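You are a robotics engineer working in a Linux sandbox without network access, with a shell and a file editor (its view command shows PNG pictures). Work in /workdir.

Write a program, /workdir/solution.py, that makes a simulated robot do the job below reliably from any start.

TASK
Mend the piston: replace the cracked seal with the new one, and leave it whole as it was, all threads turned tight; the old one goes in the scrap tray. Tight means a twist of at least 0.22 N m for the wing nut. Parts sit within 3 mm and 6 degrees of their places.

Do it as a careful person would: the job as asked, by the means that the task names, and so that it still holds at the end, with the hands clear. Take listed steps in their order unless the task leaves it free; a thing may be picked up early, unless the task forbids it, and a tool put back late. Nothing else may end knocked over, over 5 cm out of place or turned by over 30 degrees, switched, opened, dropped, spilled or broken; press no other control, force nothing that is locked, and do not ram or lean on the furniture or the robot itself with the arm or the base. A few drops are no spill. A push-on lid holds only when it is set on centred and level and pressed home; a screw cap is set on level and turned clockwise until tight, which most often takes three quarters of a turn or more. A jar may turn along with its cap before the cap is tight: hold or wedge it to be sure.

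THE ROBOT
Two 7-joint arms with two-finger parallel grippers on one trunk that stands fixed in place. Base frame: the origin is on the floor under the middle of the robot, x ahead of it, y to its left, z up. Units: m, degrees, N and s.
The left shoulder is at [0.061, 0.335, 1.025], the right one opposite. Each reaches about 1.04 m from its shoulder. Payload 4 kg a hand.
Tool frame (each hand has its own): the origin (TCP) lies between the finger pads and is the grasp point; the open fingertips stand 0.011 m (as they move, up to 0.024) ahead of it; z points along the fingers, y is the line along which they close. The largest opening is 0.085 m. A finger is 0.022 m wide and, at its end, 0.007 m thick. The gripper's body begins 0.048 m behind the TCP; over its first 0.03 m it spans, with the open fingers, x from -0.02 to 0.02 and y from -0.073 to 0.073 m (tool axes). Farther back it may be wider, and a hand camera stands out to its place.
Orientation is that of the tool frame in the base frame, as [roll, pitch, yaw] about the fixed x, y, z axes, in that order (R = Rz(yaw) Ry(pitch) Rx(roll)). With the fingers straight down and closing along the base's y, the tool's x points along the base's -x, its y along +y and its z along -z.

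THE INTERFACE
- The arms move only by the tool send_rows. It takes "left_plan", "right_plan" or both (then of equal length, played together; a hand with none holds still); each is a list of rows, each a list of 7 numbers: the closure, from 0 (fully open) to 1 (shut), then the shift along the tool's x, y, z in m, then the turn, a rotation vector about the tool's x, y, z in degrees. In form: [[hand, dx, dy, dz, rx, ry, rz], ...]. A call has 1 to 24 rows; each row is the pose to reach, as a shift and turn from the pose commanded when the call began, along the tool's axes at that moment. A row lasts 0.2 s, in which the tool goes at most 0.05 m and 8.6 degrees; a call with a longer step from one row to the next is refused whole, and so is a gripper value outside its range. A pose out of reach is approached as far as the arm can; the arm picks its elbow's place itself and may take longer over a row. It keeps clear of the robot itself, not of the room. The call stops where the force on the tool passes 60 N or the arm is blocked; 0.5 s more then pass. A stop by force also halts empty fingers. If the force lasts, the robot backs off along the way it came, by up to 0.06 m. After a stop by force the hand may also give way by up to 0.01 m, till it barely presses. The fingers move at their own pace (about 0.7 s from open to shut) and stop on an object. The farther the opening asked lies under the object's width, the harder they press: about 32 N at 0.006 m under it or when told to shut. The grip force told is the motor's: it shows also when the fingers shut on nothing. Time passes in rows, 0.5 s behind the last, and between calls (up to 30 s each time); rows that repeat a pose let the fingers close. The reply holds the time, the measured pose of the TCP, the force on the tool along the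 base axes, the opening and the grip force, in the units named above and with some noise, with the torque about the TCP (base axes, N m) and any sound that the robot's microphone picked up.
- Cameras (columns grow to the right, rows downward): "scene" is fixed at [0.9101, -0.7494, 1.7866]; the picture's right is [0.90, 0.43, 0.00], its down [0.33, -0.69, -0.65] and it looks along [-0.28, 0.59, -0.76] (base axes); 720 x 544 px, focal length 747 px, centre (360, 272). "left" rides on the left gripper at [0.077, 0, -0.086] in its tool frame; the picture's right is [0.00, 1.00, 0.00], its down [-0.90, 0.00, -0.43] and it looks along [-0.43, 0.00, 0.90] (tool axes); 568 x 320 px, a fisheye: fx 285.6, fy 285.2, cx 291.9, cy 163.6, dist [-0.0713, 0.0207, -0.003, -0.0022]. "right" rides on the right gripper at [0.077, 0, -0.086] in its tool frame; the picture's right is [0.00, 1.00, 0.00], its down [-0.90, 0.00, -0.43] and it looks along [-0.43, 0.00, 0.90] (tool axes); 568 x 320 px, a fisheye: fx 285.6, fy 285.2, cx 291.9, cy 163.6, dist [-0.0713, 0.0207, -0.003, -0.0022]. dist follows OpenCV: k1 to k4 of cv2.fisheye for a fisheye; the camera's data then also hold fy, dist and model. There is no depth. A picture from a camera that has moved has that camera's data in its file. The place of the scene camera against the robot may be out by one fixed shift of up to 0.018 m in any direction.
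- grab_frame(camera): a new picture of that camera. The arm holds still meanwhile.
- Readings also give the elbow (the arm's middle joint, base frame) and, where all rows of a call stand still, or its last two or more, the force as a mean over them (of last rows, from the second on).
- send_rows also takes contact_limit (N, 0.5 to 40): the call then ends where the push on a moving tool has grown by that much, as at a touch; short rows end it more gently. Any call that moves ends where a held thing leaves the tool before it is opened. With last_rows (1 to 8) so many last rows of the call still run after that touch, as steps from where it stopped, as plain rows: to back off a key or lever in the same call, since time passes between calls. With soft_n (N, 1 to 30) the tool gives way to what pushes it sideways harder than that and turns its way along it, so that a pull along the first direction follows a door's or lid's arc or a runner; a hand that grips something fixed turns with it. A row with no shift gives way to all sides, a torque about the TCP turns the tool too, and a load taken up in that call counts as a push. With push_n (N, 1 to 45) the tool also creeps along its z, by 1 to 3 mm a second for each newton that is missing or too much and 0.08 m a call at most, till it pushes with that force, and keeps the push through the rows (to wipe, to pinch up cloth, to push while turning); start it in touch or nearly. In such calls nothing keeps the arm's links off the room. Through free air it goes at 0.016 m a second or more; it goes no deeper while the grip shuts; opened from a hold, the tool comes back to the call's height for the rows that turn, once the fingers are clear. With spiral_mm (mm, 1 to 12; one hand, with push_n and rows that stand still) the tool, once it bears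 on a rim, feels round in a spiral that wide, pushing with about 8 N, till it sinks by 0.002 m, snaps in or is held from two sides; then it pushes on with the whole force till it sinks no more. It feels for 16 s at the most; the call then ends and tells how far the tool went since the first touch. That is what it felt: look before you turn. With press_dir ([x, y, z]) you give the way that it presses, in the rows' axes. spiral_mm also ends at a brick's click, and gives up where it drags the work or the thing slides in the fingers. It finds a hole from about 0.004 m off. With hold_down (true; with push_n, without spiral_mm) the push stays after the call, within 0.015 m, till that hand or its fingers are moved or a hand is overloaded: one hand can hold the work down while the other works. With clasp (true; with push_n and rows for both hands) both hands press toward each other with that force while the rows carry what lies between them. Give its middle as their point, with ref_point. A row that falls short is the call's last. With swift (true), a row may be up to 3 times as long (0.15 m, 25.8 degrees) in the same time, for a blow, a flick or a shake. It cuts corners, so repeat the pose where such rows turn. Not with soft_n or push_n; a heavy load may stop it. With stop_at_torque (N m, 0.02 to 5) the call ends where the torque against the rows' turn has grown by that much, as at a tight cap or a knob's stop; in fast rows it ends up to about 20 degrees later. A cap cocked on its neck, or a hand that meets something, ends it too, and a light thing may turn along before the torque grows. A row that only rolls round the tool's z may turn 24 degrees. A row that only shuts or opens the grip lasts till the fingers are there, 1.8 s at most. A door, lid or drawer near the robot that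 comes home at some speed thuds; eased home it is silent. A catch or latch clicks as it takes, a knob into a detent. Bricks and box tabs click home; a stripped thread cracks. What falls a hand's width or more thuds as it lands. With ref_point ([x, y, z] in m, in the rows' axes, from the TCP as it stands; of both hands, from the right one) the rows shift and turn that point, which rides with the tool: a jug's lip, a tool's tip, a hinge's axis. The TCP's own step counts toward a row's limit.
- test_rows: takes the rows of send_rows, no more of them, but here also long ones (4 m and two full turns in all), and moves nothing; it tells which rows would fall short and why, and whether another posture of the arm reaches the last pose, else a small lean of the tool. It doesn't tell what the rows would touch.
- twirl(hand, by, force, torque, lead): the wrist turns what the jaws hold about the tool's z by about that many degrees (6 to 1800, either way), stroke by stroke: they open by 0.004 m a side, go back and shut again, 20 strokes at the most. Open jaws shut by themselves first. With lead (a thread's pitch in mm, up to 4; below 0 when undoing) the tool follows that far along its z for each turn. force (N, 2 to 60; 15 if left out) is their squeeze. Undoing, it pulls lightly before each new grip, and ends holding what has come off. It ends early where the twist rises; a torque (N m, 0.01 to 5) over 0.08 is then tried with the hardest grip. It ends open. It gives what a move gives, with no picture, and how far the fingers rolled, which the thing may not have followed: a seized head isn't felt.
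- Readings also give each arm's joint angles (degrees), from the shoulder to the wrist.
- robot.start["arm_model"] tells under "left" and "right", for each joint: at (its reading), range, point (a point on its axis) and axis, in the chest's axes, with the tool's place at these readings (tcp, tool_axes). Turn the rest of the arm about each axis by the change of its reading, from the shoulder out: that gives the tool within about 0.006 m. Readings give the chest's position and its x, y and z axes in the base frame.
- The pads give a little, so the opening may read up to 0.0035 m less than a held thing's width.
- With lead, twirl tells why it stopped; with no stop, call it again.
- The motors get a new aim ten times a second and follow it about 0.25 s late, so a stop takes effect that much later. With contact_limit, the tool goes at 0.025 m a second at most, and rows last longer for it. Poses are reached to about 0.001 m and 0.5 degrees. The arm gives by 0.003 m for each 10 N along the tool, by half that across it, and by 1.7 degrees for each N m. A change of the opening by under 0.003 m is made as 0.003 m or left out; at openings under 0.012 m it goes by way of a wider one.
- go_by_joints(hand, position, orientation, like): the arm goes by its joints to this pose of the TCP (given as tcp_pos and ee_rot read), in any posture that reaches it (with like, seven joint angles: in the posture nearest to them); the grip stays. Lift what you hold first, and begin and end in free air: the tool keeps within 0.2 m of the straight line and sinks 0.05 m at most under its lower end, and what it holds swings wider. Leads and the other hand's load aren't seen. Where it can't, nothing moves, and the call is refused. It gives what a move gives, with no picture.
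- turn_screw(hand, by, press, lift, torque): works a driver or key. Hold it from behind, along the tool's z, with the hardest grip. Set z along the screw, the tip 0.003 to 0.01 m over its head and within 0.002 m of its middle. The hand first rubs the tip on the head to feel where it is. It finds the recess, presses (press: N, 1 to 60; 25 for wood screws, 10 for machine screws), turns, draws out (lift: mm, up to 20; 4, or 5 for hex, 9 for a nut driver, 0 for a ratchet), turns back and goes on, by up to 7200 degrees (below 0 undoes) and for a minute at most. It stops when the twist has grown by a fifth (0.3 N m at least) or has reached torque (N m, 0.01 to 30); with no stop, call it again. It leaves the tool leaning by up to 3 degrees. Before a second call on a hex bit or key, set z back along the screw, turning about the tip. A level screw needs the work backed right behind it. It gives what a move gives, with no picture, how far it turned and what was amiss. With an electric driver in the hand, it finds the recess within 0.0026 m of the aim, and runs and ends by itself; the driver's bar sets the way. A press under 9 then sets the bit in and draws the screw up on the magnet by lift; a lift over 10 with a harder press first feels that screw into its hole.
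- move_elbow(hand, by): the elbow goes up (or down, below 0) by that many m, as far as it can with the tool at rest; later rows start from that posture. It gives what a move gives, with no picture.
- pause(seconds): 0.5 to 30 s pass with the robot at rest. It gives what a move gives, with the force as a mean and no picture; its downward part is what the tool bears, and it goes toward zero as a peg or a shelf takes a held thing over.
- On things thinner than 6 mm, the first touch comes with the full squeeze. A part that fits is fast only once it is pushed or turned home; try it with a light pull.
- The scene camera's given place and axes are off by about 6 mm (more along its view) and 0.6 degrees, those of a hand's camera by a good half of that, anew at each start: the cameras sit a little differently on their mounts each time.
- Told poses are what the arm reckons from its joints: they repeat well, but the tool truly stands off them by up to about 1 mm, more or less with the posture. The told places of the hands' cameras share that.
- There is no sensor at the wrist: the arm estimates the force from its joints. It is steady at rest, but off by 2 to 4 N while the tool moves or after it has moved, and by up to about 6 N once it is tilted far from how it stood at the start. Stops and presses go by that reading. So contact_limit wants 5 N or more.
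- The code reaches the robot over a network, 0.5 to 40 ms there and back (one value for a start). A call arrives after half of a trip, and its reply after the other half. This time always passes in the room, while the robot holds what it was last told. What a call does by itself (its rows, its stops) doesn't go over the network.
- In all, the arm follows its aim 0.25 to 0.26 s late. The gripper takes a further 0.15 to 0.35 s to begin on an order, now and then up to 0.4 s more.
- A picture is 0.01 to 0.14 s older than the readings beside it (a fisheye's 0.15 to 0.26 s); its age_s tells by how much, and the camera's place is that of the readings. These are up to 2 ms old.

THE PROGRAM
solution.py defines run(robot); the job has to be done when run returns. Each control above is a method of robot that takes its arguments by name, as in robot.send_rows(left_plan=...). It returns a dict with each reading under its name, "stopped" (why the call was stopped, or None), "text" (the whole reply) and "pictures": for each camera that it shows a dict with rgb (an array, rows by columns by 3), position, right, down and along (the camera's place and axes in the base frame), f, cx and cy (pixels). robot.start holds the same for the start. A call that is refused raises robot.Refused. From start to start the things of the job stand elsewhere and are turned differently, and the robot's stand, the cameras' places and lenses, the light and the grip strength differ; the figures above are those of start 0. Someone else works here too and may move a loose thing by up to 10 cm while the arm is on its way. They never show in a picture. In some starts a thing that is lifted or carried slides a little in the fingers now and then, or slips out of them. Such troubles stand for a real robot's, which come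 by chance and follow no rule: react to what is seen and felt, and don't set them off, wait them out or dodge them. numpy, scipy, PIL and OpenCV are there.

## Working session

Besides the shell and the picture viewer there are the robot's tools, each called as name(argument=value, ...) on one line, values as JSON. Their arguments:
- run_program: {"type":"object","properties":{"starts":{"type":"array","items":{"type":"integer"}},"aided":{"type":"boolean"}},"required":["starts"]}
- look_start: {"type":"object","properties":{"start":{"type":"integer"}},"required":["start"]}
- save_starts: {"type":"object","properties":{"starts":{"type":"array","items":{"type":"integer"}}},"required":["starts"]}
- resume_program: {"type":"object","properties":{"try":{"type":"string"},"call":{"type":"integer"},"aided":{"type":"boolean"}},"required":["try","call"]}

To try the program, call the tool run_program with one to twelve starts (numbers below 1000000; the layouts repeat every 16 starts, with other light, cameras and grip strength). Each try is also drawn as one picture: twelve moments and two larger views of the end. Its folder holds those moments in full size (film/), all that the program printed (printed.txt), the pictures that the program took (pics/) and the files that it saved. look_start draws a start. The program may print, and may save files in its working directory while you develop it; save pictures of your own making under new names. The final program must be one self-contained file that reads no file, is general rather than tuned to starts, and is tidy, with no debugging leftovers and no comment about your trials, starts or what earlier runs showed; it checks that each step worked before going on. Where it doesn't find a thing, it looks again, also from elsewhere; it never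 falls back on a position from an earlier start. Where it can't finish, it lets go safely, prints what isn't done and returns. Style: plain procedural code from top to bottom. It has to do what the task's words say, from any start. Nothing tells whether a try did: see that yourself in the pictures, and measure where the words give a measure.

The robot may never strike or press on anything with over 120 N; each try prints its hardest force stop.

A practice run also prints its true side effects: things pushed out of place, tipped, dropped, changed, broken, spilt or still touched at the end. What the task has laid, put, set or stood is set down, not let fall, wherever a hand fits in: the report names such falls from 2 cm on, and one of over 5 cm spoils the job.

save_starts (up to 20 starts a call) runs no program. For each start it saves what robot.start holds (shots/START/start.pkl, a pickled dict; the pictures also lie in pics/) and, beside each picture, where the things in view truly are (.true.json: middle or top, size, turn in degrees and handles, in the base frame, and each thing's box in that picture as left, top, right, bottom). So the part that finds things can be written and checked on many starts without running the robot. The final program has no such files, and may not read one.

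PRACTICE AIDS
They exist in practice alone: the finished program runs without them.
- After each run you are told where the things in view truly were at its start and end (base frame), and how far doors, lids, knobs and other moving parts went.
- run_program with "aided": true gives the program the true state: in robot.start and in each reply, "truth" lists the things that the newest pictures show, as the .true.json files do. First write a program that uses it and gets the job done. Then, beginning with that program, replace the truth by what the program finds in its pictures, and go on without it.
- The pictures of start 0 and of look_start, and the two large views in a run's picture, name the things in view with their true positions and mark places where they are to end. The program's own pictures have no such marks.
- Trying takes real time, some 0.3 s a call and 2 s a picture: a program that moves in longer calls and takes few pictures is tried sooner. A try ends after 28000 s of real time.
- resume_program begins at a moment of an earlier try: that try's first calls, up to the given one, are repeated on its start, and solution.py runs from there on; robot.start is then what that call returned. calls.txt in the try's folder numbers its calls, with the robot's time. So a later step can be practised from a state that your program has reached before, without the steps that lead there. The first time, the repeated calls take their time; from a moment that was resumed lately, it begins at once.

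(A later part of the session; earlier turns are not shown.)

```bash
cd /workdir; ls; ls runs | tail -20; wc -l dev/*.py; cat dev/mk.sh
```

```text
__pycache__
dev
pics
runs
shots
solution.py
start0
w
008_start0
009_start0
010_start0
011_start0
012_start17
012_start18
012_start19
012_start20
012_start21
012_start23
012_start27
012_start30
013_start21
013_start24
013_start25
013_start30
014_start0
014_start17
014_start27
014_start30
   55 dev/edge.py
   26 dev/geo.py
   54 dev/joint.py
   21 dev/ld.py
   63 dev/lib0.py
   13 dev/mont.py
  299 dev/p1.py
  141 dev/p2.py
  187 dev/p3.py
  370 dev/p4.py
   19 dev/vis0.py
   59 dev/wrap.py
 1307 total
#!/bin/bash
cd /workdir/dev
if [ "$1" = final ]; then cat p[0-9].py > ../solution.py; else cat p[0-9].py wrap.py $1 > ../solution.py; fi
python3 -m pyflakes ../solution.py 2>/dev/null; python3 -m py_compile ../solution.py && wc -l ../solution.py
```

```bash
cd /workdir; cat dev/p1.py dev/p2.py
```

```text
"""Replace the cracked seal of a well pump piston, working with the right hand.

The hand camera is calibrated on the finger pads, and every part is found by fitting its
edges in the pictures. The wing nut, the sleeve and the backing plate are set aside on
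bare table, the seals are exchanged, and the stack is built up again and tightened.
Units are m, degrees and N. A part's place is the middle of its foot.
"""
from collections import namedtuple
from types import SimpleNamespace

import cv2
import numpy as np
from scipy.optimize import least_squares
from scipy.spatial import cKDTree
from scipy.spatial.transform import Rotation

UP = np.array([0.0, 0.0, 1.0])
Pose = namedtuple("Pose", "place axes score", defaults=(np.eye(3), 0.0))

# ---------------------------------------------------------------- the hand

FULL_OPENING = 0.0853
SHOULDER = np.array([0.061, -0.335, 1.025])
CAMERA_PLACE = np.array([0.0772, 0.0, -0.086])
CAMERA_AXES = np.array([[0, 1, 0], [-0.9021, 0, -0.4315], [-0.4315, 0, 0.9021]]).T


def fingertip(opening):
    """How far the pads' ends stand ahead of the TCP: they swing forward as they shut."""
    return np.sqrt(0.0571 ** 2 - (0.0375 - (FULL_OPENING - opening) / 2) ** 2) - 0.032


def turn(axis, degrees):
    return Rotation.from_euler(axis, degrees, degrees=True).as_matrix()


def tool_axes(yaw, lean=0.0):
    """Fingers down, camera towards the robot at yaw 0; a lean lowers the camera's side."""
    return turn("z", yaw) @ turn("y", -lean) @ np.diag([-1.0, 1.0, -1.0])


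# ---------------------------------------------------------------- the parts
# A shape lists points on edges, each with the edge's direction and the normals of the
# two faces that meet there.

def circle(radius, height, count):
    angle = (np.arange(count) + 0.5) * 2 * np.pi / count
    return np.stack([radius * np.cos(angle), radius * np.sin(angle), 0 * angle + height], 1)


def ring(radius, height, count, face=1, wall=1):
    """The edge between a level face that looks up (1) or down (-1) and a round wall."""
    out = circle(1, 0, count)
    return np.stack([circle(radius, height, count), np.cross(UP, out),
                     np.tile(face * UP, (count, 1)), wall * out], 1)


def line(start, end, count, one_face, other_face):
    start, end = np.array(start, float), np.array(end, float)
    along = (end - start) / np.linalg.norm(end - start)
    return np.array([(start + (end - start) * (k + 0.5) / count, along, one_face, other_face)
                     for k in range(count)], float)


def washer(top, bottom, bore, height, count):
    return np.concatenate([ring(top, height, count), ring(bore, height, count // 2, wall=0),
                           ring(bottom, 0, count // 2, face=-1)])


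def wing_nut():
    ear = [(0.0092, 0.0049), (0.016, 0.0084), (0.0204, 0.0174), (0.018, 0.0227), (0.0114, 0.0213),
           (0.0075, 0.013)]
    half = 0.0023
    edges = [washer(0.0071, 0.0088, 0.0042, 0.0128, 24)]
    for end in (-1, 1):
        outline = np.array([(end * r, 0, z) for r, z in ear])
        rims = np.cross((0, end, 0), np.diff(outline, axis=0))
        for k, rim in enumerate(rims):
            for side in np.array([(0, -1, 0), (0, 1, 0)]):
                edges.append(line(outline[k] + half * side, outline[k + 1] + half * side, 2, side, rim))
            if k > 0:
                edges.append(line(outline[k] - half * side, outline[k] + half * side, 1, rims[k - 1], rim))
    return np.concatenate(edges)


def warmth(rgb):
    return (rgb[..., 0] - rgb[..., 2]) / (rgb.sum(-1) + 30)


def redness(rgb):
    return (rgb[..., 0] - 2 * rgb[..., 1] + rgb[..., 2]) / (rgb.sum(-1) + 30)


def is_red(rgb):
    return redness(rgb) > 0.06


def is_tan(rgb):
    return (warmth(rgb) > 0.08) & (redness(rgb) < 0.05)


def is_brass(rgb):
    return (warmth(rgb) > 0.15) & (redness(rgb) < -0.02)


def is_steel(rgb):
    return warmth(rgb) < 0.1


def is_dark(rgb):
    return (rgb.mean(-1) < 0.7 * np.percentile(rgb.mean(-1), 75)) & (warmth(rgb) < 0.2)


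def make_part(name, width, radius, height, seat, shape, colour, face):
    """width: between the pads; seat: its foot over the seal's; face: a ring of its colour."""
    return SimpleNamespace(name=name, width=width, radius=radius, height=height, seat=seat,
                           shape=shape, colour=colour, face=circle(*face, 8))


SEAL_SHAPE = washer(0.0273, 0.0293, 0.0102, 0.018, 48)
OLD_SEAL = make_part("cracked seal", 0.0585, 0.0295, 0.018, 0.0, SEAL_SHAPE, is_dark, (0.019, 0.018))
NEW_SEAL = make_part("new seal", 0.0585, 0.0295, 0.018, 0.0, SEAL_SHAPE, is_tan, (0.019, 0.018))
PLATE = make_part("backing plate", 0.048, 0.024, 0.0093, 0.018, washer(0.0239, 0.0239, 0.0049, 0.0093, 48),
                  is_brass, (0.018, 0.0093))
SLEEVE = make_part("spacer sleeve", 0.024, 0.012, 0.012, 0.0273, washer(0.0118, 0.0118, 0.005, 0.012, 36),
                   is_steel, (0.0085, 0.012))
NUT = make_part("wing nut", 0.0165, 0.021, 0.023, 0.0393, wing_nut(), is_brass, (0.0056, 0.0128))
PARTS = NEW_SEAL, OLD_SEAL, PLATE, SLEEVE, NUT

PISTON_SHAPE = np.concatenate([ring(0.0239, SLEEVE.seat, 40), ring(0.0295, 0, 32, face=-1)])
STACK_HEIGHT = 0.082  # of the seal's foot over the table
STUD_TOP = 0.054      # over the seal's foot
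PITCH, THREAD = 0.00125, 0.008
TIGHT = 0.5           # N m as read; the reading is rough, and 0.22 is the least asked
TRAY_SIDE, TRAY_RIM, TRAY_FLOOR = 0.12, 0.022, 0.004


# ---------------------------------------------------------------- pictures

def project(view, points):
    local = (points - view.place) @ view.axes
    radius = np.hypot(local[..., 0], local[..., 1]) + 1e-9
    angle = np.minimum(np.arctan2(radius, local[..., 2]), 1.4)
    scale = angle * np.polyval(view.lens, angle * angle) / radius
    return local[..., :2] * scale[..., None] * view.focal + view.middle


def rays(view, pixels):
    flat = (pixels - view.middle) / view.focal
    bent = np.linalg.norm(flat, axis=-1, keepdims=True) + 1e-9
    angle = bent
    for _ in range(8):
        angle = bent / np.polyval(view.lens, angle * angle)
    return np.concatenate([flat / bent * np.sin(angle), np.cos(angle)], -1) @ view.axes.T


def sample(image, pixels):
    flat = np.asarray(pixels, np.float32).reshape(-1, 2)
    grid = np.concatenate([flat, np.zeros((-len(flat) % 512, 2), np.float32)]).reshape(-1, 512, 2)
    values = cv2.remap(image, grid, None, cv2.INTER_LINEAR).reshape(grid.size // 2, -1)
    return values[:len(flat)].reshape(pixels.shape[:-1] + image.shape[2:])


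def corners(xs, ys, zs):
    return np.array([(x, y, z) for x in xs for y in ys for z in zs])


def blank_out(view, points):
    """Mark what lies behind the hull of these points as hidden."""
    hull = cv2.convexHull(project(view, points).round().astype(np.int32))
    cv2.fillConvexPoly(view.clear, hull, 0.0)


def make_view(picture, tcp, axes, opening, mount):
    """A picture with its camera's pose, its colour gradients and the mask of the hand."""
    rgb = picture["rgb"].astype(np.float32)
    smooth = cv2.GaussianBlur(rgb, (0, 0), 1.0)
    view = SimpleNamespace(
        rgb=rgb, smooth=smooth, tcp=tcp, tool=axes, opening=opening,
        slope_x=cv2.Sobel(smooth, -1, 1, 0) / 8, slope_y=cv2.Sobel(smooth, -1, 0, 1) / 8,
        focal=np.array([picture["f"], picture["fy"]]),
        middle=np.array([picture["cx"], picture["cy"]]),
        lens=np.r_[np.array(picture["dist"])[::-1], 1.0],
        clear=np.ones(rgb.shape[:2], np.float32))
    mount_camera(view, mount)
    gap, tip = opening / 2, fingertip(opening) - 0.0023
    for side in (-1, 1):
        for box in (corners((-0.011, 0.012), (gap - 0.001, gap + 0.009), (tip + 0.001, tip - 0.04)),
                    corners((-0.008, 0.008), (gap + 0.004, gap + 0.017), (tip - 0.004, tip - 0.04)),
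                    corners((-0.02, 0.02), (gap - 0.001, gap + 0.036), (tip - 0.036, tip - 0.07))):
            blank_out(view, tcp + box * (1, side, 1) @ axes.T)
    return view


def mount_camera(view, mount):
    """mount: the camera's shift and turn (radians) from its nominal pose on the hand."""
    view.place = view.tcp + view.tool @ (CAMERA_PLACE + mount[:3])
    view.axes = view.tool @ Rotation.from_rotvec(mount[3:]).as_matrix() @ CAMERA_AXES


# ---------------------------------------------------------------- fitting edges

def edge_pixels(view, shape, places, axes):
    """Pixels and normals of a shape's edge points, and which of them face the camera."""
    points = places[..., None, :] + shape[:, 0] @ axes.T
    pixels = project(view, points)
    along = project(view, points + 1e-4 * shape[:, 1] @ axes.T) - pixels
    normals = along[..., ::-1] * (1, -1) / (np.linalg.norm(along, axis=-1, keepdims=True) + 1e-9)
    sight = (view.place - points)[..., None, :]
    return pixels, normals, ((sight * (shape[:, 2:] @ axes.T)).sum(-1) > 0).any(-1)


def edge_score(views, shape, places, axes):
    """For each place, how well the pictures show the shape's edges there: 0 to 1."""
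    scores = []
    for chunk in np.array_split(places, 1 + len(places) // 4000):
        total = seen = facing = 0
        for view in views:
            pixels, normals, faces = edge_pixels(view, shape, chunk, axes)
            nx, ny = normals[..., :1].astype(np.float32), normals[..., 1:].astype(np.float32)
            gx, gy = sample(view.slope_x, pixels), sample(view.slope_y, pixels)
            across, along = np.abs(gx * nx + gy * ny).sum(-1), np.abs(gx * ny - gy * nx).sum(-1)
            weight = faces * sample(view.clear, pixels)
            total = total + (weight * (across - along) / (across + along + 10)).sum(-1)
            seen, facing = seen + weight.sum(-1), facing + faces.sum(-1)
        scores.append(total / np.maximum(seen, 0.5 * facing))
    return np.concatenate(scores)


def nearest_edges(image, pixels, normals, reach):
    """The sharpest edge within reach of each pixel along its normal, and a weight for it."""
    steps = np.arange(-reach - 1, reach + 1.01, 0.25)
    across = pixels[:, None] + normals[:, None] * steps[:, None]
    along = normals[:, None, ::-1] * (1, -1)
    profile = sum(sample(image, across + k * along) for k in (-1, 0, 1)) / 3
    slope = np.linalg.norm(profile[:, 6:] - profile[:, :-6], axis=2) / 1.5
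    before, here, after, steps = slope[:, :-2], slope[:, 1:-1], slope[:, 2:], steps[4:-4]
    merit = ((here >= before) & (here > after)) * np.sqrt(here) * np.exp(-0.5 * (steps / reach) ** 2)
    best = np.arange(len(pixels)), merit.argmax(1)
    bend = np.minimum(before[best] - 2 * here[best] + after[best], -1e-6)
    offset = steps[best[1]] + 0.25 * np.clip(0.5 * (before[best] - after[best]) / bend, -1, 1)
    return pixels + normals * offset[:, None], np.minimum(here[best] / 15, 1) * (merit[best] > 0)


def refine(views, shape, place, axes, slack, frame=np.eye(3)):
    """Fit a pose to the edges. slack: the doubt along and about the frame's axes."""
    def pose(x):
        shift, rotation = (x * slack).reshape(2, 3) @ frame.T
        return place + shift, Rotation.from_rotvec(rotation, degrees=True).as_matrix() @ axes

    def misfit(x):
        at, turned = pose(x)
        return np.concatenate([x * 0.5] + [
            ((project(view, at + shape[:, 0] @ turned.T) - edges) * normals).sum(1) * weight
            for view, edges, normals, weight in found])

    x = np.zeros(6)
    for reach in (3, 2, 1.5):
        found = []
        for view in views:
            pixels, normals, faces = edge_pixels(view, shape, *pose(x))
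            edges, weight = nearest_edges(view.rgb, pixels, normals, reach)
            found.append((view, edges, normals, weight * faces * sample(view.clear, pixels)))
        x = least_squares(misfit, x, loss="cauchy", f_scale=reach / 3).x
    place, axes = pose(x)
    return Pose(place, axes, edge_score(views, shape, place[None], axes)[0])


def grid(middle, spans, step):
    ticks = [np.arange(-round(span / step), round(span / step) + 1) * step for span in spans]
    return middle + np.stack(np.meshgrid(*ticks, indexing="ij"), -1).reshape(-1, 3)


def best_pose(views, shape, places, turns):
    scores = np.array([edge_score(views, shape, places, axes) for axes in turns])
    i, j = np.unravel_index(scores.argmax(), scores.shape)
    return places[j], turns[i]


def calibrate_camera(views):
    """Find how the camera sits on the hand from the open pads in these views."""
    gap, tip, half, thick = 0.042, 0.00876, 0.00965, 0.00746
    pads = np.concatenate([
        line(np.add(a, (0, gap, tip)) * (1, side, 1), np.add(b, (0, gap, tip)) * (1, side, 1), n, UP, UP)
        for side in (-1, 1) for a, b, n in (
            ((half, 0.0005, 0), (half, thick - 0.0005, 0), 10),
            ((half - 0.001, 0, 0), (0.001 - half, 0, 0), 10),
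            ((-half, 0, -0.002), (-half, 0, -0.034), 14),
            ((half, thick, -0.0005), (half, thick, -0.0065), 5))])
    picture = dict(rgb=np.mean([view.rgb for view in views], 0), f=views[0].focal[0],
                   fy=views[0].focal[1], cx=views[0].middle[0], cy=views[0].middle[1],
                   dist=views[0].lens[3::-1])
    view = make_view(picture, np.zeros(3), np.eye(3), FULL_OPENING, np.zeros(6))
    view.clear[:] = 1
    pads[:, 2] = view.place - pads[:, 0]
    shift, _ = best_pose([view], pads, grid(np.zeros(3), (0.013, 0.011, 0.014), 0.0008), [np.eye(3)])
    pads[:, 0] -= view.place
    at, turned, score = refine([view], pads, view.place + shift, np.eye(3), (0.004,) * 3 + (0.15,) * 3)
    return np.r_[turned.T @ (view.place - at), Rotation.from_matrix(turned.T).as_rotvec()], score


# ---------------------------------------------------------------- finding things

def at_height(place, height):
    return np.array([place[0], place[1], height])


def on_level(view, pixels, height):
    directions = rays(view, pixels)
    return view.place + directions * (height - view.place[2]) / np.minimum(directions[..., 2:], -0.01)


def share(views, points, colour):
    """In what share of the views that show them these points have the colour; 0.5 if unseen."""
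    total = seen = 0
    for view in views:
        pixels = project(view, points)
        clear = sample(view.clear, pixels)
        total = total + clear * (sample(np.float32(colour(view.smooth)), pixels) - 0.5)
        seen = seen + clear
    return 0.5 + total / np.maximum(seen, 0.4 * len(views))


def find_piston(views):
    """The foot of the seal: a brass disc over a dark band over a block of wood."""
    places = grid(np.array([0.7, -0.1, 0.8]), (0.3, 0.4, 0.15), 0.006)
    places = places[share(views, places + SLEEVE.seat * UP,
                          lambda rgb: cv2.blur(np.float32(is_brass(rgb)), (25, 25)) > 0.3) > 0.75]
    if len(places) == 0:
        return None
    front = circle(0.028, 0, 12)
    front = front[front @ (views[len(views) // 2].place - places.mean(0)) > 0]
    merit = (share(views, places[:, None] + PLATE.face + PLATE.seat * UP, is_brass).mean(1)
             * share(views, places[:, None] + front + 0.009 * UP, is_dark).mean(1)
             * share(views, places[:, None] + front - 0.05 * UP, is_tan).mean(1))
    best = np.argsort(-merit)[:100]
    places = places[best[merit[best] >= 0.6 * merit.max()], None] + grid(np.zeros(3), (0.004,) * 3, 0.002)
    return fit_piston(views, places.reshape(-1, 3)) if merit.max() > 0.3 else None


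def fit_piston(views, places):
    rough = best_pose(views, PISTON_SHAPE, places, [np.eye(3)])
    pose = refine(views, PISTON_SHAPE, *rough, (0.003,) * 3 + (0,) * 3)
    return pose.place if pose.score > 0.25 else None


def square(side, height):
    ticks = np.linspace(-0.35, 0.35, 5)[:, None] * (side, 0, 0) + (0, side / 2, height)
    return np.concatenate([ticks @ turn("z", yaw).T for yaw in range(0, 360, 90)])


def find_tray(views, middle, span):
    """The pose of a square that is red just inside its rim and not red just outside."""
    def merit(places, yaw):
        inside, outside = [
            share(views, places[:, None] + square(TRAY_SIDE + edge, TRAY_RIM) @ turn("z", yaw).T, is_red)
            for edge in (-0.008, 0.012)]
        return (inside - outside).mean(1)

    places, yaws = grid(middle, (span, span, 0), 0.008), np.arange(0, 90, 10)
    places = places[share(views, places[:, None] + square(0.07, TRAY_RIM), is_red).mean(1) > 0.55]
    if len(places) == 0:
        return None
    for _ in range(2):
        merits = np.array([merit(places, yaw) for yaw in yaws])
        i, j = np.unravel_index(merits.argmax(), merits.shape)
        pose = Pose(places[j], turn("z", yaws[i]))
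        places, yaws = grid(places[j], (0.008, 0.008, 0), 0.002), yaws[i] + np.arange(-6, 7, 2)
    return pose if merits.max() > 0.45 else None


def find_part(views, part, places, turns, slack, frame=np.eye(3)):
    """The pose among these at which a part's colour and edges fit best, if they do fit."""
    places = places[share(views, places[:, None] + part.face @ turns[len(turns) // 2].T,
                          part.colour).mean(1) > 0.6]
    if len(places) == 0:
        return None
    pose = refine(views, part.shape, *best_pose(views, part.shape, places, turns), slack, frame)
    return pose if pose.score > (0.18 if part is NUT else 0.25) else None


def find_standing(views, part, places):
    turns = [turn("z", yaw) for yaw in range(0, 180, 9 if part is NUT else 180)]
    pose = find_part(views, part, places, turns, (0.003, 0.003, 0.0002, 0, 0, 10 * (part is NUT)))
    level = places[0, 2]
    if pose and abs(pose.place[2] - level) < 0.006:
        return pose._replace(place=at_height(pose.place, level))
    return None


def standardised(patches):
    patches = patches - patches.mean(-1, keepdims=True)
    return patches / (np.linalg.norm(patches, axis=-1, keepdims=True) + 3)


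def surface_points(views, table):
    """Textured points that neighbouring views agree on; the floor is marked at table height."""
    heights = np.r_[np.linspace(-0.05, table - 0.03, 30), np.arange(table - 0.02, table + 0.33, 0.004)]
    patch = grid(np.zeros(3), (4, 4, 0), 2)[:, :2]
    greys = [view.smooth.mean(-1) for view in views]
    points = []
    for k, view in enumerate(views):
        busy = cv2.blur(np.abs(view.slope_x).mean(-1), (5, 5)) * cv2.erode(view.clear, np.ones((11, 11)))
        pixels = np.argwhere(busy[::6, ::6].T > 3) * 6.0
        trials = np.stack([on_level(view, pixels, height) for height in heights], 1)
        own = standardised(sample(greys[k], pixels[:, None] + patch))
        total = seen = 0
        for j in set(range(len(views))) & {k - 2, k - 1, k + 1, k + 2}:
            there = project(views[j], trials)
            clear = sample(views[j].clear, there)
            other = standardised(sample(greys[j], there[:, :, None] + patch))
            total, seen = total + clear * (own[:, None] * other).sum(-1), seen + clear
        match = total / np.maximum(seen, 2)
        best = match.argmax(1)
        rival = np.where(np.abs(np.arange(len(heights)) - best[:, None]) > 4, match, 0).max(1)
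        sure = match.max(1) > np.maximum(0.85, rival + 0.1)
        points.append(on_level(view, pixels[sure], np.maximum(heights[best[sure], None], table)))
    points = np.concatenate(points)
    return points[cKDTree(points).query_ball_point(points, 0.015, return_length=True) > 3]


def board_points(points, table):
    """The whole face of the leaflet's stand: the plane through most of the high points."""
    high = points[points[:, 2] > table + 0.03]
    if len(high) < 30:
        return high
    triples = high[np.random.default_rng(0).integers(len(high), size=(200, 3))]
    normals = np.cross(triples[:, 1] - triples[:, 0], triples[:, 2] - triples[:, 0])
    near = (np.abs(((high[:, None] - triples[:, 0]) * normals).sum(-1))
            < 0.005 * np.linalg.norm(normals, axis=1))
    face = high[near[:, near.sum(0).argmax()]]
    middle = face.mean(0)
    normal = np.linalg.svd(face - middle, full_matrices=False)[2][2]
    across = np.cross(UP, normal) / np.hypot(*normal[:2])
    rising = np.cross(normal, across) / max(np.hypot(*normal[:2]), 0.3)
    spread = (face - middle) @ across
    filled = [middle + side * across + (height - middle[2]) * rising
              for side in np.arange(spread.min() - 0.03, spread.max() + 0.04, 0.01)
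              for height in np.arange(table, table + 0.28, 0.01)]
    return np.concatenate([high, filled])
```

```bash
cd /workdir; cat dev/p3.py dev/wrap.py
```

```text
# ---------------------------------------------------------------- moving

class Trouble(Exception):
    """A step did not work out."""


def note(job, reply):
    job.tcp = np.array(reply["right_tcp_pos"])
    job.axes = Rotation.from_euler("xyz", reply["right_ee_rot"], degrees=True).as_matrix()
    job.opening = reply["right_width"]
    job.twist = reply["right_moment"][2]
    job.stopped = reply["stopped"]


def row(opening, shift=(0, 0, 0), rotation=(0, 0, 0)):
    return [float(v) for v in (np.clip(1 - opening / FULL_OPENING, 0, 1), *shift, *rotation)]


def send(job, rows, **options):
    note(job, job.robot.send_rows(right_plan=rows, **options))
    job.asked = FULL_OPENING * (1 - rows[-1][0])
    if job.held and job.opening < job.held.part.width - 0.008:
        name, job.held = job.held.part.name, None
        raise Trouble(f"the {name} has slipped out of the fingers")


def bearing(place):
    """The direction of a place from the shoulder."""
    return np.degrees(np.arctan2(place[1] - SHOULDER[1], place[0] - SHOULDER[0]))


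def yaw_of(tcp, axes):
    """The tool's yaw, counted within the one turn that the wrist has at this place."""
    lowest = bearing(tcp) - 342.5
    return (np.degrees(np.arctan2(-axes[0, 1], axes[1, 1])) - lowest) % 360 + lowest


def move(job, tcp, axes=None, opening=None, step=0.04, **options):
    """Go in a straight line. Returns whether the hand got there without a stop."""
    axes = job.axes if axes is None else axes
    opening = job.asked if opening is None else opening
    for _ in range(5):
        spin = yaw_of(tcp, axes) - yaw_of(job.tcp, job.axes)
        tilt = Rotation.from_matrix(job.axes.T @ turn("z", -spin) @ axes).as_rotvec()
        shift = job.axes.T @ (tcp - job.tcp)
        count = 1 + int(max(np.linalg.norm(shift) / step,
                            (abs(spin) + np.degrees(np.linalg.norm(tilt))) / 8))
        rows = []
        for done in np.arange(1, min(count, 21) + 1) / count:
            rotation = (Rotation.from_matrix(job.axes.T @ turn("z", done * spin) @ job.axes)
                        * Rotation.from_rotvec(done * tilt))
            rows.append(row(opening, done * shift, rotation.as_rotvec(degrees=True)))
        send(job, rows, **options)
        if job.stopped:
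            return False
        if count <= 21:
            break
    return (np.linalg.norm(tcp - job.tcp) < 0.003
            and Rotation.from_matrix(job.axes.T @ axes).magnitude() < np.radians(3))


def go(job, tcp, axes=None, opening=None, step=0.04):
    """Move through free air; the arm may need a second go after it has pressed on something."""
    for _ in range(2):
        if move(job, tcp, axes, opening, step):
            return
        if job.stopped:
            break
    raise Trouble(f"the hand did not get to its place ({job.stopped or 'out of reach'})")


def rise(job):
    if job.tcp[2] < job.cruise - 0.002:
        go(job, at_height(job.tcp, job.cruise), step=0.02)


def hover(job, tcp, axes, opening=None):
    """Cross over the piston's top to above a pose."""
    rise(job)
    go(job, at_height(tcp, max(tcp[2], job.cruise)), axes, opening, step=0.03)


def lower(job, tcp, axes=None):
    """Go down gently. Returns whether the hand touched something on the way."""
    return not move(job, tcp, axes, step=0.004, contact_limit=6)


def look(job):
    note(job, job.robot.pause(seconds=0.5))
    picture = job.robot.grab_frame(camera="right")["pictures"]["right"]
    return make_view(picture, job.tcp, job.axes, job.opening, job.mount)


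# ---------------------------------------------------------------- choosing poses

def hand_spheres(opening):
    """The hand as spheres (x, y, z, radius) in the tool frame; the first six are the fingers."""
    gap, tip = opening / 2, fingertip(opening)
    pairs = [(0, gap + 0.003, tip - 0.008, 0.011), (0, gap + 0.008, tip - 0.026, 0.015),
             (0, gap + 0.012, tip - 0.05, 0.022), (0, 0.05, -0.065, 0.026)]
    return np.array([(x, side * y, z, radius) for x, y, z, radius in pairs for side in (-1, 1)] + [
        (0, 0, -0.075, 0.035), (0, 0, -0.12, 0.048), (0, 0, -0.17, 0.05), (0, 0, -0.23, 0.055),
        (0, 0, -0.3, 0.07), (0.082, 0, -0.098, 0.03), (0.05, 0, -0.125, 0.03), (-0.04, 0, -0.12, 0.03)])


def obstacles(job, part, place):
    """Points on all that the hand must keep clear of while it handles this part here."""
    points = [job.board]
    if not on_piston(job, place):
        for radius, heights in ((0.05, (-0.062, -0.042)), (0.03, (-0.02, 0, 0.018)), (0.021, (0.04, 0.06))):
            points += [job.piston + circle(radius, height, 24) for height in heights]
    if job.tray:
        points += [job.tray.place + square(TRAY_SIDE, TRAY_RIM) @ job.tray.axes.T]
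    for other in PARTS:
        pose = job.poses.get(other.name)
        if other is not part and pose and not on_piston(job, pose.place):
            points += [pose.place + circle(other.radius, other.height, 16)]
    return cKDTree(np.concatenate(points))


def on_piston(job, place):
    return np.linalg.norm((place - job.piston)[:2]) < 0.012


def easiest(job, part, place, choices):
    """Of these (tcp, axes), the one in reach with the most room and the least lean and turn."""
    around = obstacles(job, part, place)
    spheres = hand_spheres(part.width + 0.014)
    best, lowest = None, np.inf
    for tcp, axes in choices:
        yaw = yaw_of(tcp, axes)
        wrists = np.array([tcp, at_height(tcp, job.cruise)]) - 0.31 * axes[:, 2]
        if np.linalg.norm(wrists - SHOULDER, axis=1).max() > 0.722 or not -315 < yaw - bearing(tcp) < -5:
            continue
        middles = tcp + spheres[:, :3] @ axes.T
        room = min((around.query(middles)[0] - spheres[:, 3]).min(),
                   (middles[6:, 2] - spheres[6:, 3]).min() - job.table)
        lean = np.degrees(np.arccos(min(-axes[2, 2], 1.0)))
        cost = (-130 * min(room, 0.015) + lean / (10 if axes[2, 0] < 0 else 16)
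                + abs(yaw - yaw_of(job.tcp, job.axes)) / 250)
        if room > 0 and cost < lowest:
            best, lowest = (tcp, axes), cost
    return best


def grip_place(part, place, axes):
    """The TCP with which the pads' lowest corner stands just over the part's foot."""
    slope = axes[2, 0]
    lead = np.clip(0.018 * slope, -0.006, 0.006)
    margin = 0.003 if part is NUT else 0.001
    end = place + (margin + 0.011 * abs(slope) - lead * slope) * UP + lead * axes[:, 0]
    return end - fingertip(part.width) * axes[:, 2]


def plan_grip(job, part):
    place, axes, _ = job.poses[part.name]
    first = np.degrees(np.arctan2(axes[1, 0], axes[0, 0])) if part is NUT else job.home_yaw
    turns = [tool_axes(first + yaw, lean) for yaw in range(0, 360, 180 if part is NUT else 15)
             for lean in (0, -8, 8, -16, 16, -24, 24, -32, -40, -48)]
    pose = easiest(job, part, place, [(grip_place(part, place, axes), axes) for axes in turns])
    if pose is None:
        raise Trouble(f"the hand can't get at the {part.name}")
    return pose


def carrying_pose(job, place, axes):
    """The tool pose near these axes that stands the held part upright with its foot at place."""
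    axis = axes @ job.held.axes[:, 2]
    axes = Rotation.from_rotvec(np.cross(axis, UP)).as_matrix() @ axes
    return place - axes @ job.held.place, axes


def plan_release(job, place):
    choices = [carrying_pose(job, place, turn("z", yaw) @ job.axes) for yaw in range(0, 360, 15)]
    return easiest(job, job.held.part, place, choices)


def free_places(job):
    """Bare places on the table near the piston, the best first."""
    places = grid(at_height(job.piston, job.table), (0.2, 0.2, 0), 0.01)
    around = obstacles(job, job.held.part, places[0]).data
    room = cKDTree(np.concatenate([job.marks, around])[:, :2]).query(places[:, :2])[0]
    away = np.linalg.norm((places - job.piston)[:, :2], axis=1)
    order = np.argsort(0.2 * away - np.minimum(room, 0.07))
    return [places[k] for k in order if room[k] > 0.04 and away[k] < 0.2]


# ======== DEV WRAPPER (not part of the final program) ========
import pickle as _pk, time as _tm, traceback as _tb
_D = SimpleNamespace(n=0, t0=_tm.time(), last=None, truth={}, pics=0, log=open("log.txt", "w"), clock=0)
def _log(*a):
    print(f"{_D.n:3d} {_D.clock:6.1f}", *a, file=_D.log, flush=True)
def _mm(v): return np.round(np.asarray(v) * 1000, 1).tolist()
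class _Robot:
    def __init__(s, r): s.r = r; s.start = r.start; s.Refused = r.Refused; _D.last = r.start
    def __getattr__(s, name):
        f = getattr(s.r, name)
        def call(**kw):
            _D.n += 1
            if _D.n > 900 or _tm.time() - _D.t0 > 3000: raise SystemError("cap")
            r = f(**kw)
            for t in r.get("truth") or []: _D.truth[t["name"]] = t
            if name == "grab_frame":
                q = dict(r); q["arm"] = {k: v for k, v in _D.last.items() if k not in ("pictures", "truth")}
                q["mount"] = _D.job.mount if hasattr(_D, "job") else np.zeros(6)
                _pk.dump(q, open(f"v{_D.n:03d}.pkl", "wb"))
            elif "right_tcp_pos" in r:
                _D.last = r; _D.clock = r["clock"]
                if True:
                    ex = [l for l in r["text"].split("\n") if not l.startswith(("left", "right_", "chest", "clock", "right joints"))]
                    _log(name[:4], {k: v for k, v in kw.items() if k not in ("right_plan", "position", "orientation", "like")} or "", _mm(r["right_tcp_pos"]), r["right_ee_rot"], "w", r["right_width"], "F", r["right_contact_force"], "Mz", r["right_moment"][2], "j7", r["right_joint angles"][6], *[e[:110] for e in ex])
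            return r
        return call
def _true(name):
    t = _D.truth.get(name)
    return (np.array([*t["centre"][:2], t["foot_top_z"][0]]), t["yaw"], t["tilt"]) if t else (np.full(3, np.nan), 0, 0)
def _spy(name, after=None):
    f = globals()[name]
    def g(*a, **k):
        if a and hasattr(a[0], "robot"): _D.job = a[0]
        if not after: _log(">>", name, *[x.name for x in a if hasattr(x, "name")])
        t = _tm.process_time(); r = f(*a, **k)
        if after: after(r, _tm.process_time() - t, *a)
        return r
    globals()[name] = g
def _after_part(r, dt, views, part, *a):
    tr = _true(part.name)
    if r is None: return _log("   find", part.name, "NONE", "true", _mm(tr[0]), tr[1:], f"{dt:.1f}s")
    _log("   find", part.name, _mm(r[0]), "err", _mm(r[0] - tr[0]), "axis", np.round(np.degrees(r[1][:2, 2]), 1).tolist(), "yaw", round(np.degrees(np.arctan2(r[1][1, 0], r[1][0, 0]))), "true", tr[1:], "score", round(r.score, 2), f"{dt:.1f}s")
_spy("find_part", _after_part)
_spy("fit_piston", lambda r, dt, *a: _log("   piston", None if r is None else (_mm(r), _mm(r - _true("backing plate")[0] + 0.018 * UP))))
_spy("find_tray", lambda r, dt, *a: _log("   tray", None if r is None else (_mm(r[0]), _mm(r[0] - _true("scrap tray")[0])), f"{dt:.1f}s"))
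_spy("set_table_height", lambda r, dt, job, h: _log("   table", _mm(h)))
_spy("calibrate_camera", lambda r, dt, *a: _log("   mount", _mm(r[0]), round(r[1], 2)))
for _n in "survey measure_piston unscrew_nut pick_up set_aside scrap put_on_stud screw_nut tighten look_for set_down".split(): _spy(_n)
_print = print
def print(*a, **k):
    _print(*a, **k)
    if "file" not in k: _log("PRINT", *a)
_run = run
def run(robot):
    try: _run(_Robot(robot))
    except Exception: _print(_tb.format_exc()[-1500:]); _log(_tb.format_exc())
    _print("calls", _D.n, "clock", _D.clock, "real", round(_tm.time() - _D.t0))
```

```bash
cd /workdir; cat dev/p4.py
```

```text
# ---------------------------------------------------------------- looking around

def sweep(job, x, height):
    views = []
    for y in (-0.28, -0.21, -0.14, -0.07, 0.0):
        go(job, np.array([x, y, height]), tool_axes(0, 10), FULL_OPENING)
        views.append(look(job))
    return views


def take_stock(job, views):
    """Note the leaflet, the tray and whatever else is not bare table."""
    job.marks = surface_points(views, job.table)
    apart = np.linalg.norm((job.marks - job.piston)[:, :2], axis=1) > 0.06
    job.board = board_points(job.marks[apart], job.table)
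    job.tray = find_tray(views, at_height(job.piston, job.table), 0.45)


def search(job, views, part):
    """Look for a part all over the table, away from the others, and on the stud if it is due there."""
    places = grid(at_height(job.piston, job.table), (0.36, 0.36, 0), 0.0025)
    taken = [(job.piston, 0.03)] + [(job.poses[other.name].place, other.radius) for other in PARTS
                                   if other is not part and job.poses.get(other.name)]
    for place, radius in taken:
        places = places[np.linalg.norm((places - place)[:, :2], axis=1) > radius + 0.005]
    found = [find_standing(views, part, places)]
    if part is job.part:
        found.append(find_standing(views, part, grid(seat_of(job, part), (0.003, 0.003, 0), 0.001)))
    job.poses[part.name] = max(filter(None, found), key=lambda pose: pose.score, default=None)
    return job.poses[part.name]


def seat_of(job, part):
    """Where a part comes to rest on the stud; the nut stays on top of the thread."""
    return job.piston + (part.seat + THREAD * (part is NUT)) * UP


def look_for(job, part):
    """Survey the table again, from one place after another, until the part is found."""
    rise(job)
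    for x, height in SURVEYS:
        views = sweep(job, x, height)
        take_stock(job, views)
        if search(job, views, part):
            return
    raise Trouble(f"the {part.name} was not found")


def survey(job):
    """Park the left arm, calibrate the camera and find the things of the job."""
    job.robot.go_by_joints(hand="left", position=[0.36, 0.42, 1.1], orientation=[180, 0, -150],
                           like=[-28, 1, -11, 96, 0, 83, 165])
    note(job, job.robot.go_by_joints(hand="right", position=[0.53, -0.28, 1.06], orientation=[180, 0, 180],
                                     like=[-26, 26, -51, 80, 20, 83, 156]))
    for x, height in SURVEYS:
        views = sweep(job, x, height)
        job.mount, score = calibrate_camera(views)
        for view in views:
            mount_camera(view, job.mount)
        job.piston = find_piston(views) if score > 0.4 else None
        if job.piston is None:
            continue
        job.table, job.cruise = job.piston[2] - STACK_HEIGHT, job.piston[2] + 0.11
        job.home_yaw = bearing(job.piston) - 25
        take_stock(job, views)
        if job.tray and search(job, views, NEW_SEAL):
            return
    raise Trouble("the piston, the scrap tray and the new seal were not all found")


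def set_table_height(job, height):
    """All heights hang on the table's."""
    change = (height - job.table) * UP
    job.table, job.piston = height, job.piston + change
    job.tray = job.tray and Pose(job.tray.place + change, job.tray.axes)
    job.poses = {name: pose and Pose(pose.place + change, pose.axes) for name, pose in job.poses.items()}


def measure_piston(job):
    """Close views from three sides give the piston's axis and height and the nut's wings."""
    views = []
    for yaw in (0, -90, -180):
        go(job, job.piston + 0.1 * UP, tool_axes(job.home_yaw + yaw))
        views.append(look(job))
    piston = fit_piston(views, grid(job.piston, (0.008,) * 3, 0.001))
    if piston is None:
        raise Trouble("the piston was not seen from close by")
    set_table_height(job, piston[2] - STACK_HEIGHT)
    job.piston = piston
    for part in (OLD_SEAL, PLATE, SLEEVE):
        job.poses[part.name] = Pose(piston + part.seat * UP)
    job.poses[NUT.name] = find_standing(views, NUT, grid(piston + NUT.seat * UP, (0.001, 0.001, 0), 0.001))
    if job.poses[NUT.name] is None:
        raise Trouble("the wing nut was not seen on the piston")


# ---------------------------------------------------------------- taking and putting

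def sight(job, part, span):
    """Look whether the part is still within span of where it was, and note its pose."""
    place = job.poses[part.name].place
    pose = find_standing([look(job)], part, grid(place, (span, span, 0), 0.001 if span < 0.02 else 0.002))
    if pose:
        job.poses[part.name] = pose
    return pose


def hold(job, part):
    """Shut the fingers on a part at its noted pose."""
    send(job, [row(0)])
    if abs(job.opening - part.width) > 0.004:
        send(job, [row(max(job.opening, part.width) + 0.012)])
        raise Trouble(f"the fingers did not close on the {part.name}")
    place, axes, _ = job.poses[part.name]
    job.held = SimpleNamespace(part=part, place=(place - job.tcp) @ job.axes * (1, 0, 1),
                               axes=job.axes.T @ axes)


def let_go(job):
    part, job.held = job.held.part, None
    send(job, [row(part.width + 0.012)])


def pick_up(job, part):
    if not job.poses.get(part.name):
        look_for(job, part)
    for _ in range(3):
        planned = job.poses[part.name].place
        tcp, axes = plan_grip(job, part)
        hover(job, tcp, axes, part.width + 0.014)
        if tcp[2] + 0.055 < job.cruise - 0.01:
            go(job, tcp + 0.055 * UP, step=0.03)
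        if not (sight(job, part, 0.012) or sight(job, part, 0.12)):
            raise Trouble(f"the {part.name} is no longer where it was")
        if np.linalg.norm(job.poses[part.name].place - planned) < 0.012:
            break
    tcp, axes = plan_grip(job, part)
    go(job, at_height(tcp, job.tcp[2]), axes)
    if lower(job, tcp, axes) and job.tcp[2] > tcp[2] + 0.003:
        raise Trouble(f"the fingers met something over the {part.name}")
    hold(job, part)
    go(job, job.tcp + 0.012 * UP, step=0.004)
    rise(job)


def check_grip(job):
    """See how the part lies in the fingers now: it may have slid down, or even tipped."""
    held, view = job.held, look(job)
    frame = np.stack([np.cross(job.axes[:, 1], UP), job.axes[:, 1], UP], 1)
    yaws = range(-24, 25, 6) if held.part is NUT else [0]
    best = None
    for free in (0, 1):
        places = foot(job) - 0.002 * UP + grid(np.zeros(3), (0.006 * free, 0, 0.007), 0.0007) @ frame.T
        turns = [job.axes @ turn("y", tilt) @ held.axes @ turn("z", yaw)
                 for tilt in range(-24 * free, 24 * free + 1, 4) for yaw in yaws]
        slack = (0.002 * free, 0.001, 0.002, 0, 2 * free, 4 * (held.part is NUT))
        pose = find_part([view], held.part, places, turns, slack, frame)
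        if pose and (best is None or pose.score > 1.25 * best.score):
            best = pose
    if best:
        held.place, held.axes = (best.place - job.tcp) @ job.axes * (1, 0, 1), job.axes.T @ best.axes
    return view


def foot(job):
    return job.tcp + job.axes @ job.held.place


def set_down(job, place):
    """Stand the held part at this place and see that it stays there."""
    part = job.held.part
    tcp, axes = carrying_pose(job, place, job.axes)
    go(job, tcp + 0.03 * UP, axes, step=0.02)
    if not lower(job, tcp - 0.012 * UP, axes) or foot(job)[2] > place[2] + 0.01:
        job.marks = np.concatenate([job.marks, [place]])
        raise Trouble(f"there is no level ground for the {part.name} here")
    job.poses[part.name] = Pose(place, job.axes @ job.held.axes)
    misfit = min(foot(job)[2], job.tcp[2] - fingertip(job.opening)) - place[2]
    if abs(misfit) < 0.003 and job.axes[2, 2] < -0.999:
        job.touches.append(job.table + misfit)
        set_table_height(job, np.median(job.touches))
    let_go(job)
    go(job, job.tcp + 0.055 * UP, step=0.02)
    if not sight(job, part, 0.012):
        raise Trouble(f"the {part.name} did not stay where it was put")


def set_aside(job):
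    for place in free_places(job):
        pose = plan_release(job, place)
        if pose:
            hover(job, *pose)
            check_grip(job)
            return set_down(job, place)
    raise Trouble("there is no room on the table")


def scrap(job):
    for _ in range(4):
        planned = job.tray.place
        pose = plan_release(job, planned + TRAY_FLOOR * UP)
        if pose is None:
            raise Trouble("the hand can't get at the scrap tray")
        hover(job, *pose)
        view = check_grip(job)
        blank_out(view, foot(job) + np.concatenate([circle(0.033, z, 12) for z in (0, 0.02)]))
        job.tray = find_tray([view], planned, 0.14)
        if job.tray is None:
            raise Trouble("the scrap tray is no longer where it was")
        if np.linalg.norm(job.tray.place - planned) < 0.015:
            return set_down(job, job.tray.place + TRAY_FLOOR * UP)
    raise Trouble("the scrap tray does not stay put")


def put_on_stud(job):
    """Lower the held part over the stud till it sits on the one below, or the nut on the thread."""
    part = job.held.part
    seat = seat_of(job, part)
    pose = plan_release(job, seat)
    if pose is None:
        raise Trouble(f"the hand can't bring the {part.name} to the piston")
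    hover(job, *pose)
    for _ in range(3):
        check_grip(job)
        tcp, axes = carrying_pose(job, seat, job.axes)
        go(job, tcp + (job.piston[2] + STUD_TOP + 0.008 - seat[2]) * UP, axes, step=0.01)
        lower(job, tcp - 0.012 * UP, axes)
        if foot(job)[2] > seat[2] + 0.0025:
            check_grip(job)
        if foot(job)[2] > seat[2] + 0.0025:
            send(job, [row(job.asked)] * 3, push_n=8, spiral_mm=4, press_dir=list(job.axes.T @ -UP))
            lower(job, at_height(job.tcp, tcp[2] - 0.012))
        if foot(job)[2] < seat[2] + 0.0025:
            break
        rise(job)
    else:
        raise Trouble(f"the {part.name} does not go onto the stud")
    job.poses[part.name] = Pose(seat, job.axes @ job.held.axes)
    let_go(job)
    rise(job)
    if not sight(job, part, 0.003):
        raise Trouble(f"the {part.name} does not sit on the piston")


def carry(job, part, put):
    """Take a part and put it away with put; after a mishap, find it and try again."""
    job.part = part
    for _ in range(4):
        try:
            if not job.held:
                pick_up(job, part)
            return put(job)
        except Trouble as trouble:
            print(f"Trying again: {trouble}.")
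            rise(job)
            if job.held and put is not set_aside:
                set_aside(job)
            if not job.held:
                look_for(job, part)
    raise Trouble(f"the {part.name} could not be put in its place")


# ---------------------------------------------------------------- the wing nut

def roll_rows(opening, degrees, sink=0.0):
    """Rows that turn the hand clockwise about the stud."""
    count = 1 + int(abs(degrees) / 23)
    return [row(opening, (0, 0, sink * k / count), (0, 0, degrees * k / count)) for k in range(1, count + 1)]


def grip_nut(job, height):
    """Take the nut across its hub, with its foot at this height over its seat."""
    place, axes = job.piston + (NUT.seat + height) * UP, job.poses[NUT.name].axes
    yaw = job.home_yaw - (job.home_yaw - np.degrees(np.arctan2(axes[1, 0], axes[0, 0]))) % 180
    tcp = grip_place(NUT, place, tool_axes(yaw))
    go(job, tcp + 0.03 * UP, tool_axes(yaw), 0.054)
    if lower(job, tcp, tool_axes(yaw)):
        raise Trouble("the fingers met something beside the wing nut")
    send(job, [row(0)])
    return yaw


def regrip_nut(job, degrees):
    """Let the nut go, swing the hand back and take the nut again."""
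    back = roll_rows(0.054, degrees)
    send(job, [row(0.054)] + back + back[-1:] + [row(0, rotation=(0, 0, degrees))])
    if job.stopped or abs(job.opening - NUT.width) > 0.005:
        raise Trouble("the fingers lost the wing nut")


def unscrew_nut(job):
    """Turn the nut off in half turns, and lift it once the piston stays behind."""
    yaw = grip_nut(job, 0)
    turned = job.home_yaw - yaw
    send(job, roll_rows(0, -turned, -PITCH * turned / 360))
    while turned < 360 * (THREAD / PITCH + 4):
        regrip_nut(job, 180)
        send(job, roll_rows(0, -180, -PITCH / 2 * (turned < 360 * THREAD / PITCH)))
        turned += 180
        if turned > 360 * THREAD / PITCH + 120:
            send(job, [row(0, (0, 0, -0.002 * k)) for k in range(1, 5)])
            plate = fit_piston([look(job)], grid(job.piston + 0.003 * UP, (0.001, 0.001, 0.007), 0.001))
            if plate is not None and plate[2] < job.piston[2] + 0.003:
                job.poses[NUT.name] = Pose(seat_of(job, NUT) + 0.008 * UP, turn("z", job.home_yaw))
                return hold(job, NUT)
            send(job, [row(0, (0, 0, 0.002 * k)) for k in range(1, 5)])
    raise Trouble("the wing nut does not come off")


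def tighten(job):
    """Turn on in small steps. Returns whether the twist rose to tight."""
    readings = []
    for step in range(22):
        send(job, roll_rows(0, 4) * 4)
        readings.append(job.twist)
        if step > 0 and np.mean(readings[-2:]) > TIGHT:
            return True
        if step > 5 and np.mean(readings[-4:]) < 0.15:
            break
    return False


def screw_nut(job):
    """Run the nut down in half turns and tighten it."""
    yaw = grip_nut(job, THREAD)
    end, sunk = job.home_yaw - 180, 0.0
    for _ in range(22):
        sink = min(PITCH * (yaw - end) / 360, THREAD - sunk)
        send(job, roll_rows(0, yaw - end, sink), stop_at_torque=0.3)
        sunk += sink
        if job.stopped and tighten(job):
            send(job, [row(0.054)])
            return rise(job)
        yaw = yaw_of(job.tcp, job.axes)
        if yaw < end + 20:
            regrip_nut(job, -180)
            yaw += 180
    raise Trouble("the wing nut does not take the thread")


# ---------------------------------------------------------------- the job

def mend(job):
    survey(job)
    measure_piston(job)
    unscrew_nut(job)
    for part in (NUT, SLEEVE, PLATE):
        carry(job, part, set_aside)
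    carry(job, OLD_SEAL, scrap)
    for part in (NEW_SEAL, PLATE, SLEEVE, NUT):
        carry(job, part, put_on_stud)
    screw_nut(job)


SURVEYS = ((0.53, 1.06), (0.6, 1.04), (0.45, 1.08))


def run(robot):
    job = SimpleNamespace(robot=robot, mount=np.zeros(6), asked=FULL_OPENING, held=None, poses={},
                          tray=None, cruise=0.0, touches=[], part=None)
    note(job, robot.start)
    try:
        mend(job)
        print("The piston has its new seal, and the cracked one lies in the scrap tray.")
    except (Trouble, robot.Refused) as trouble:
        print(f"Not done: {trouble}.")
    rise(job)
    go(job, np.array([0.53, -0.2, 1.06]), tool_axes(0), FULL_OPENING)
```

```bash
cd /workdir; dev/mk.sh
```

```text
1056 ../solution.py
```

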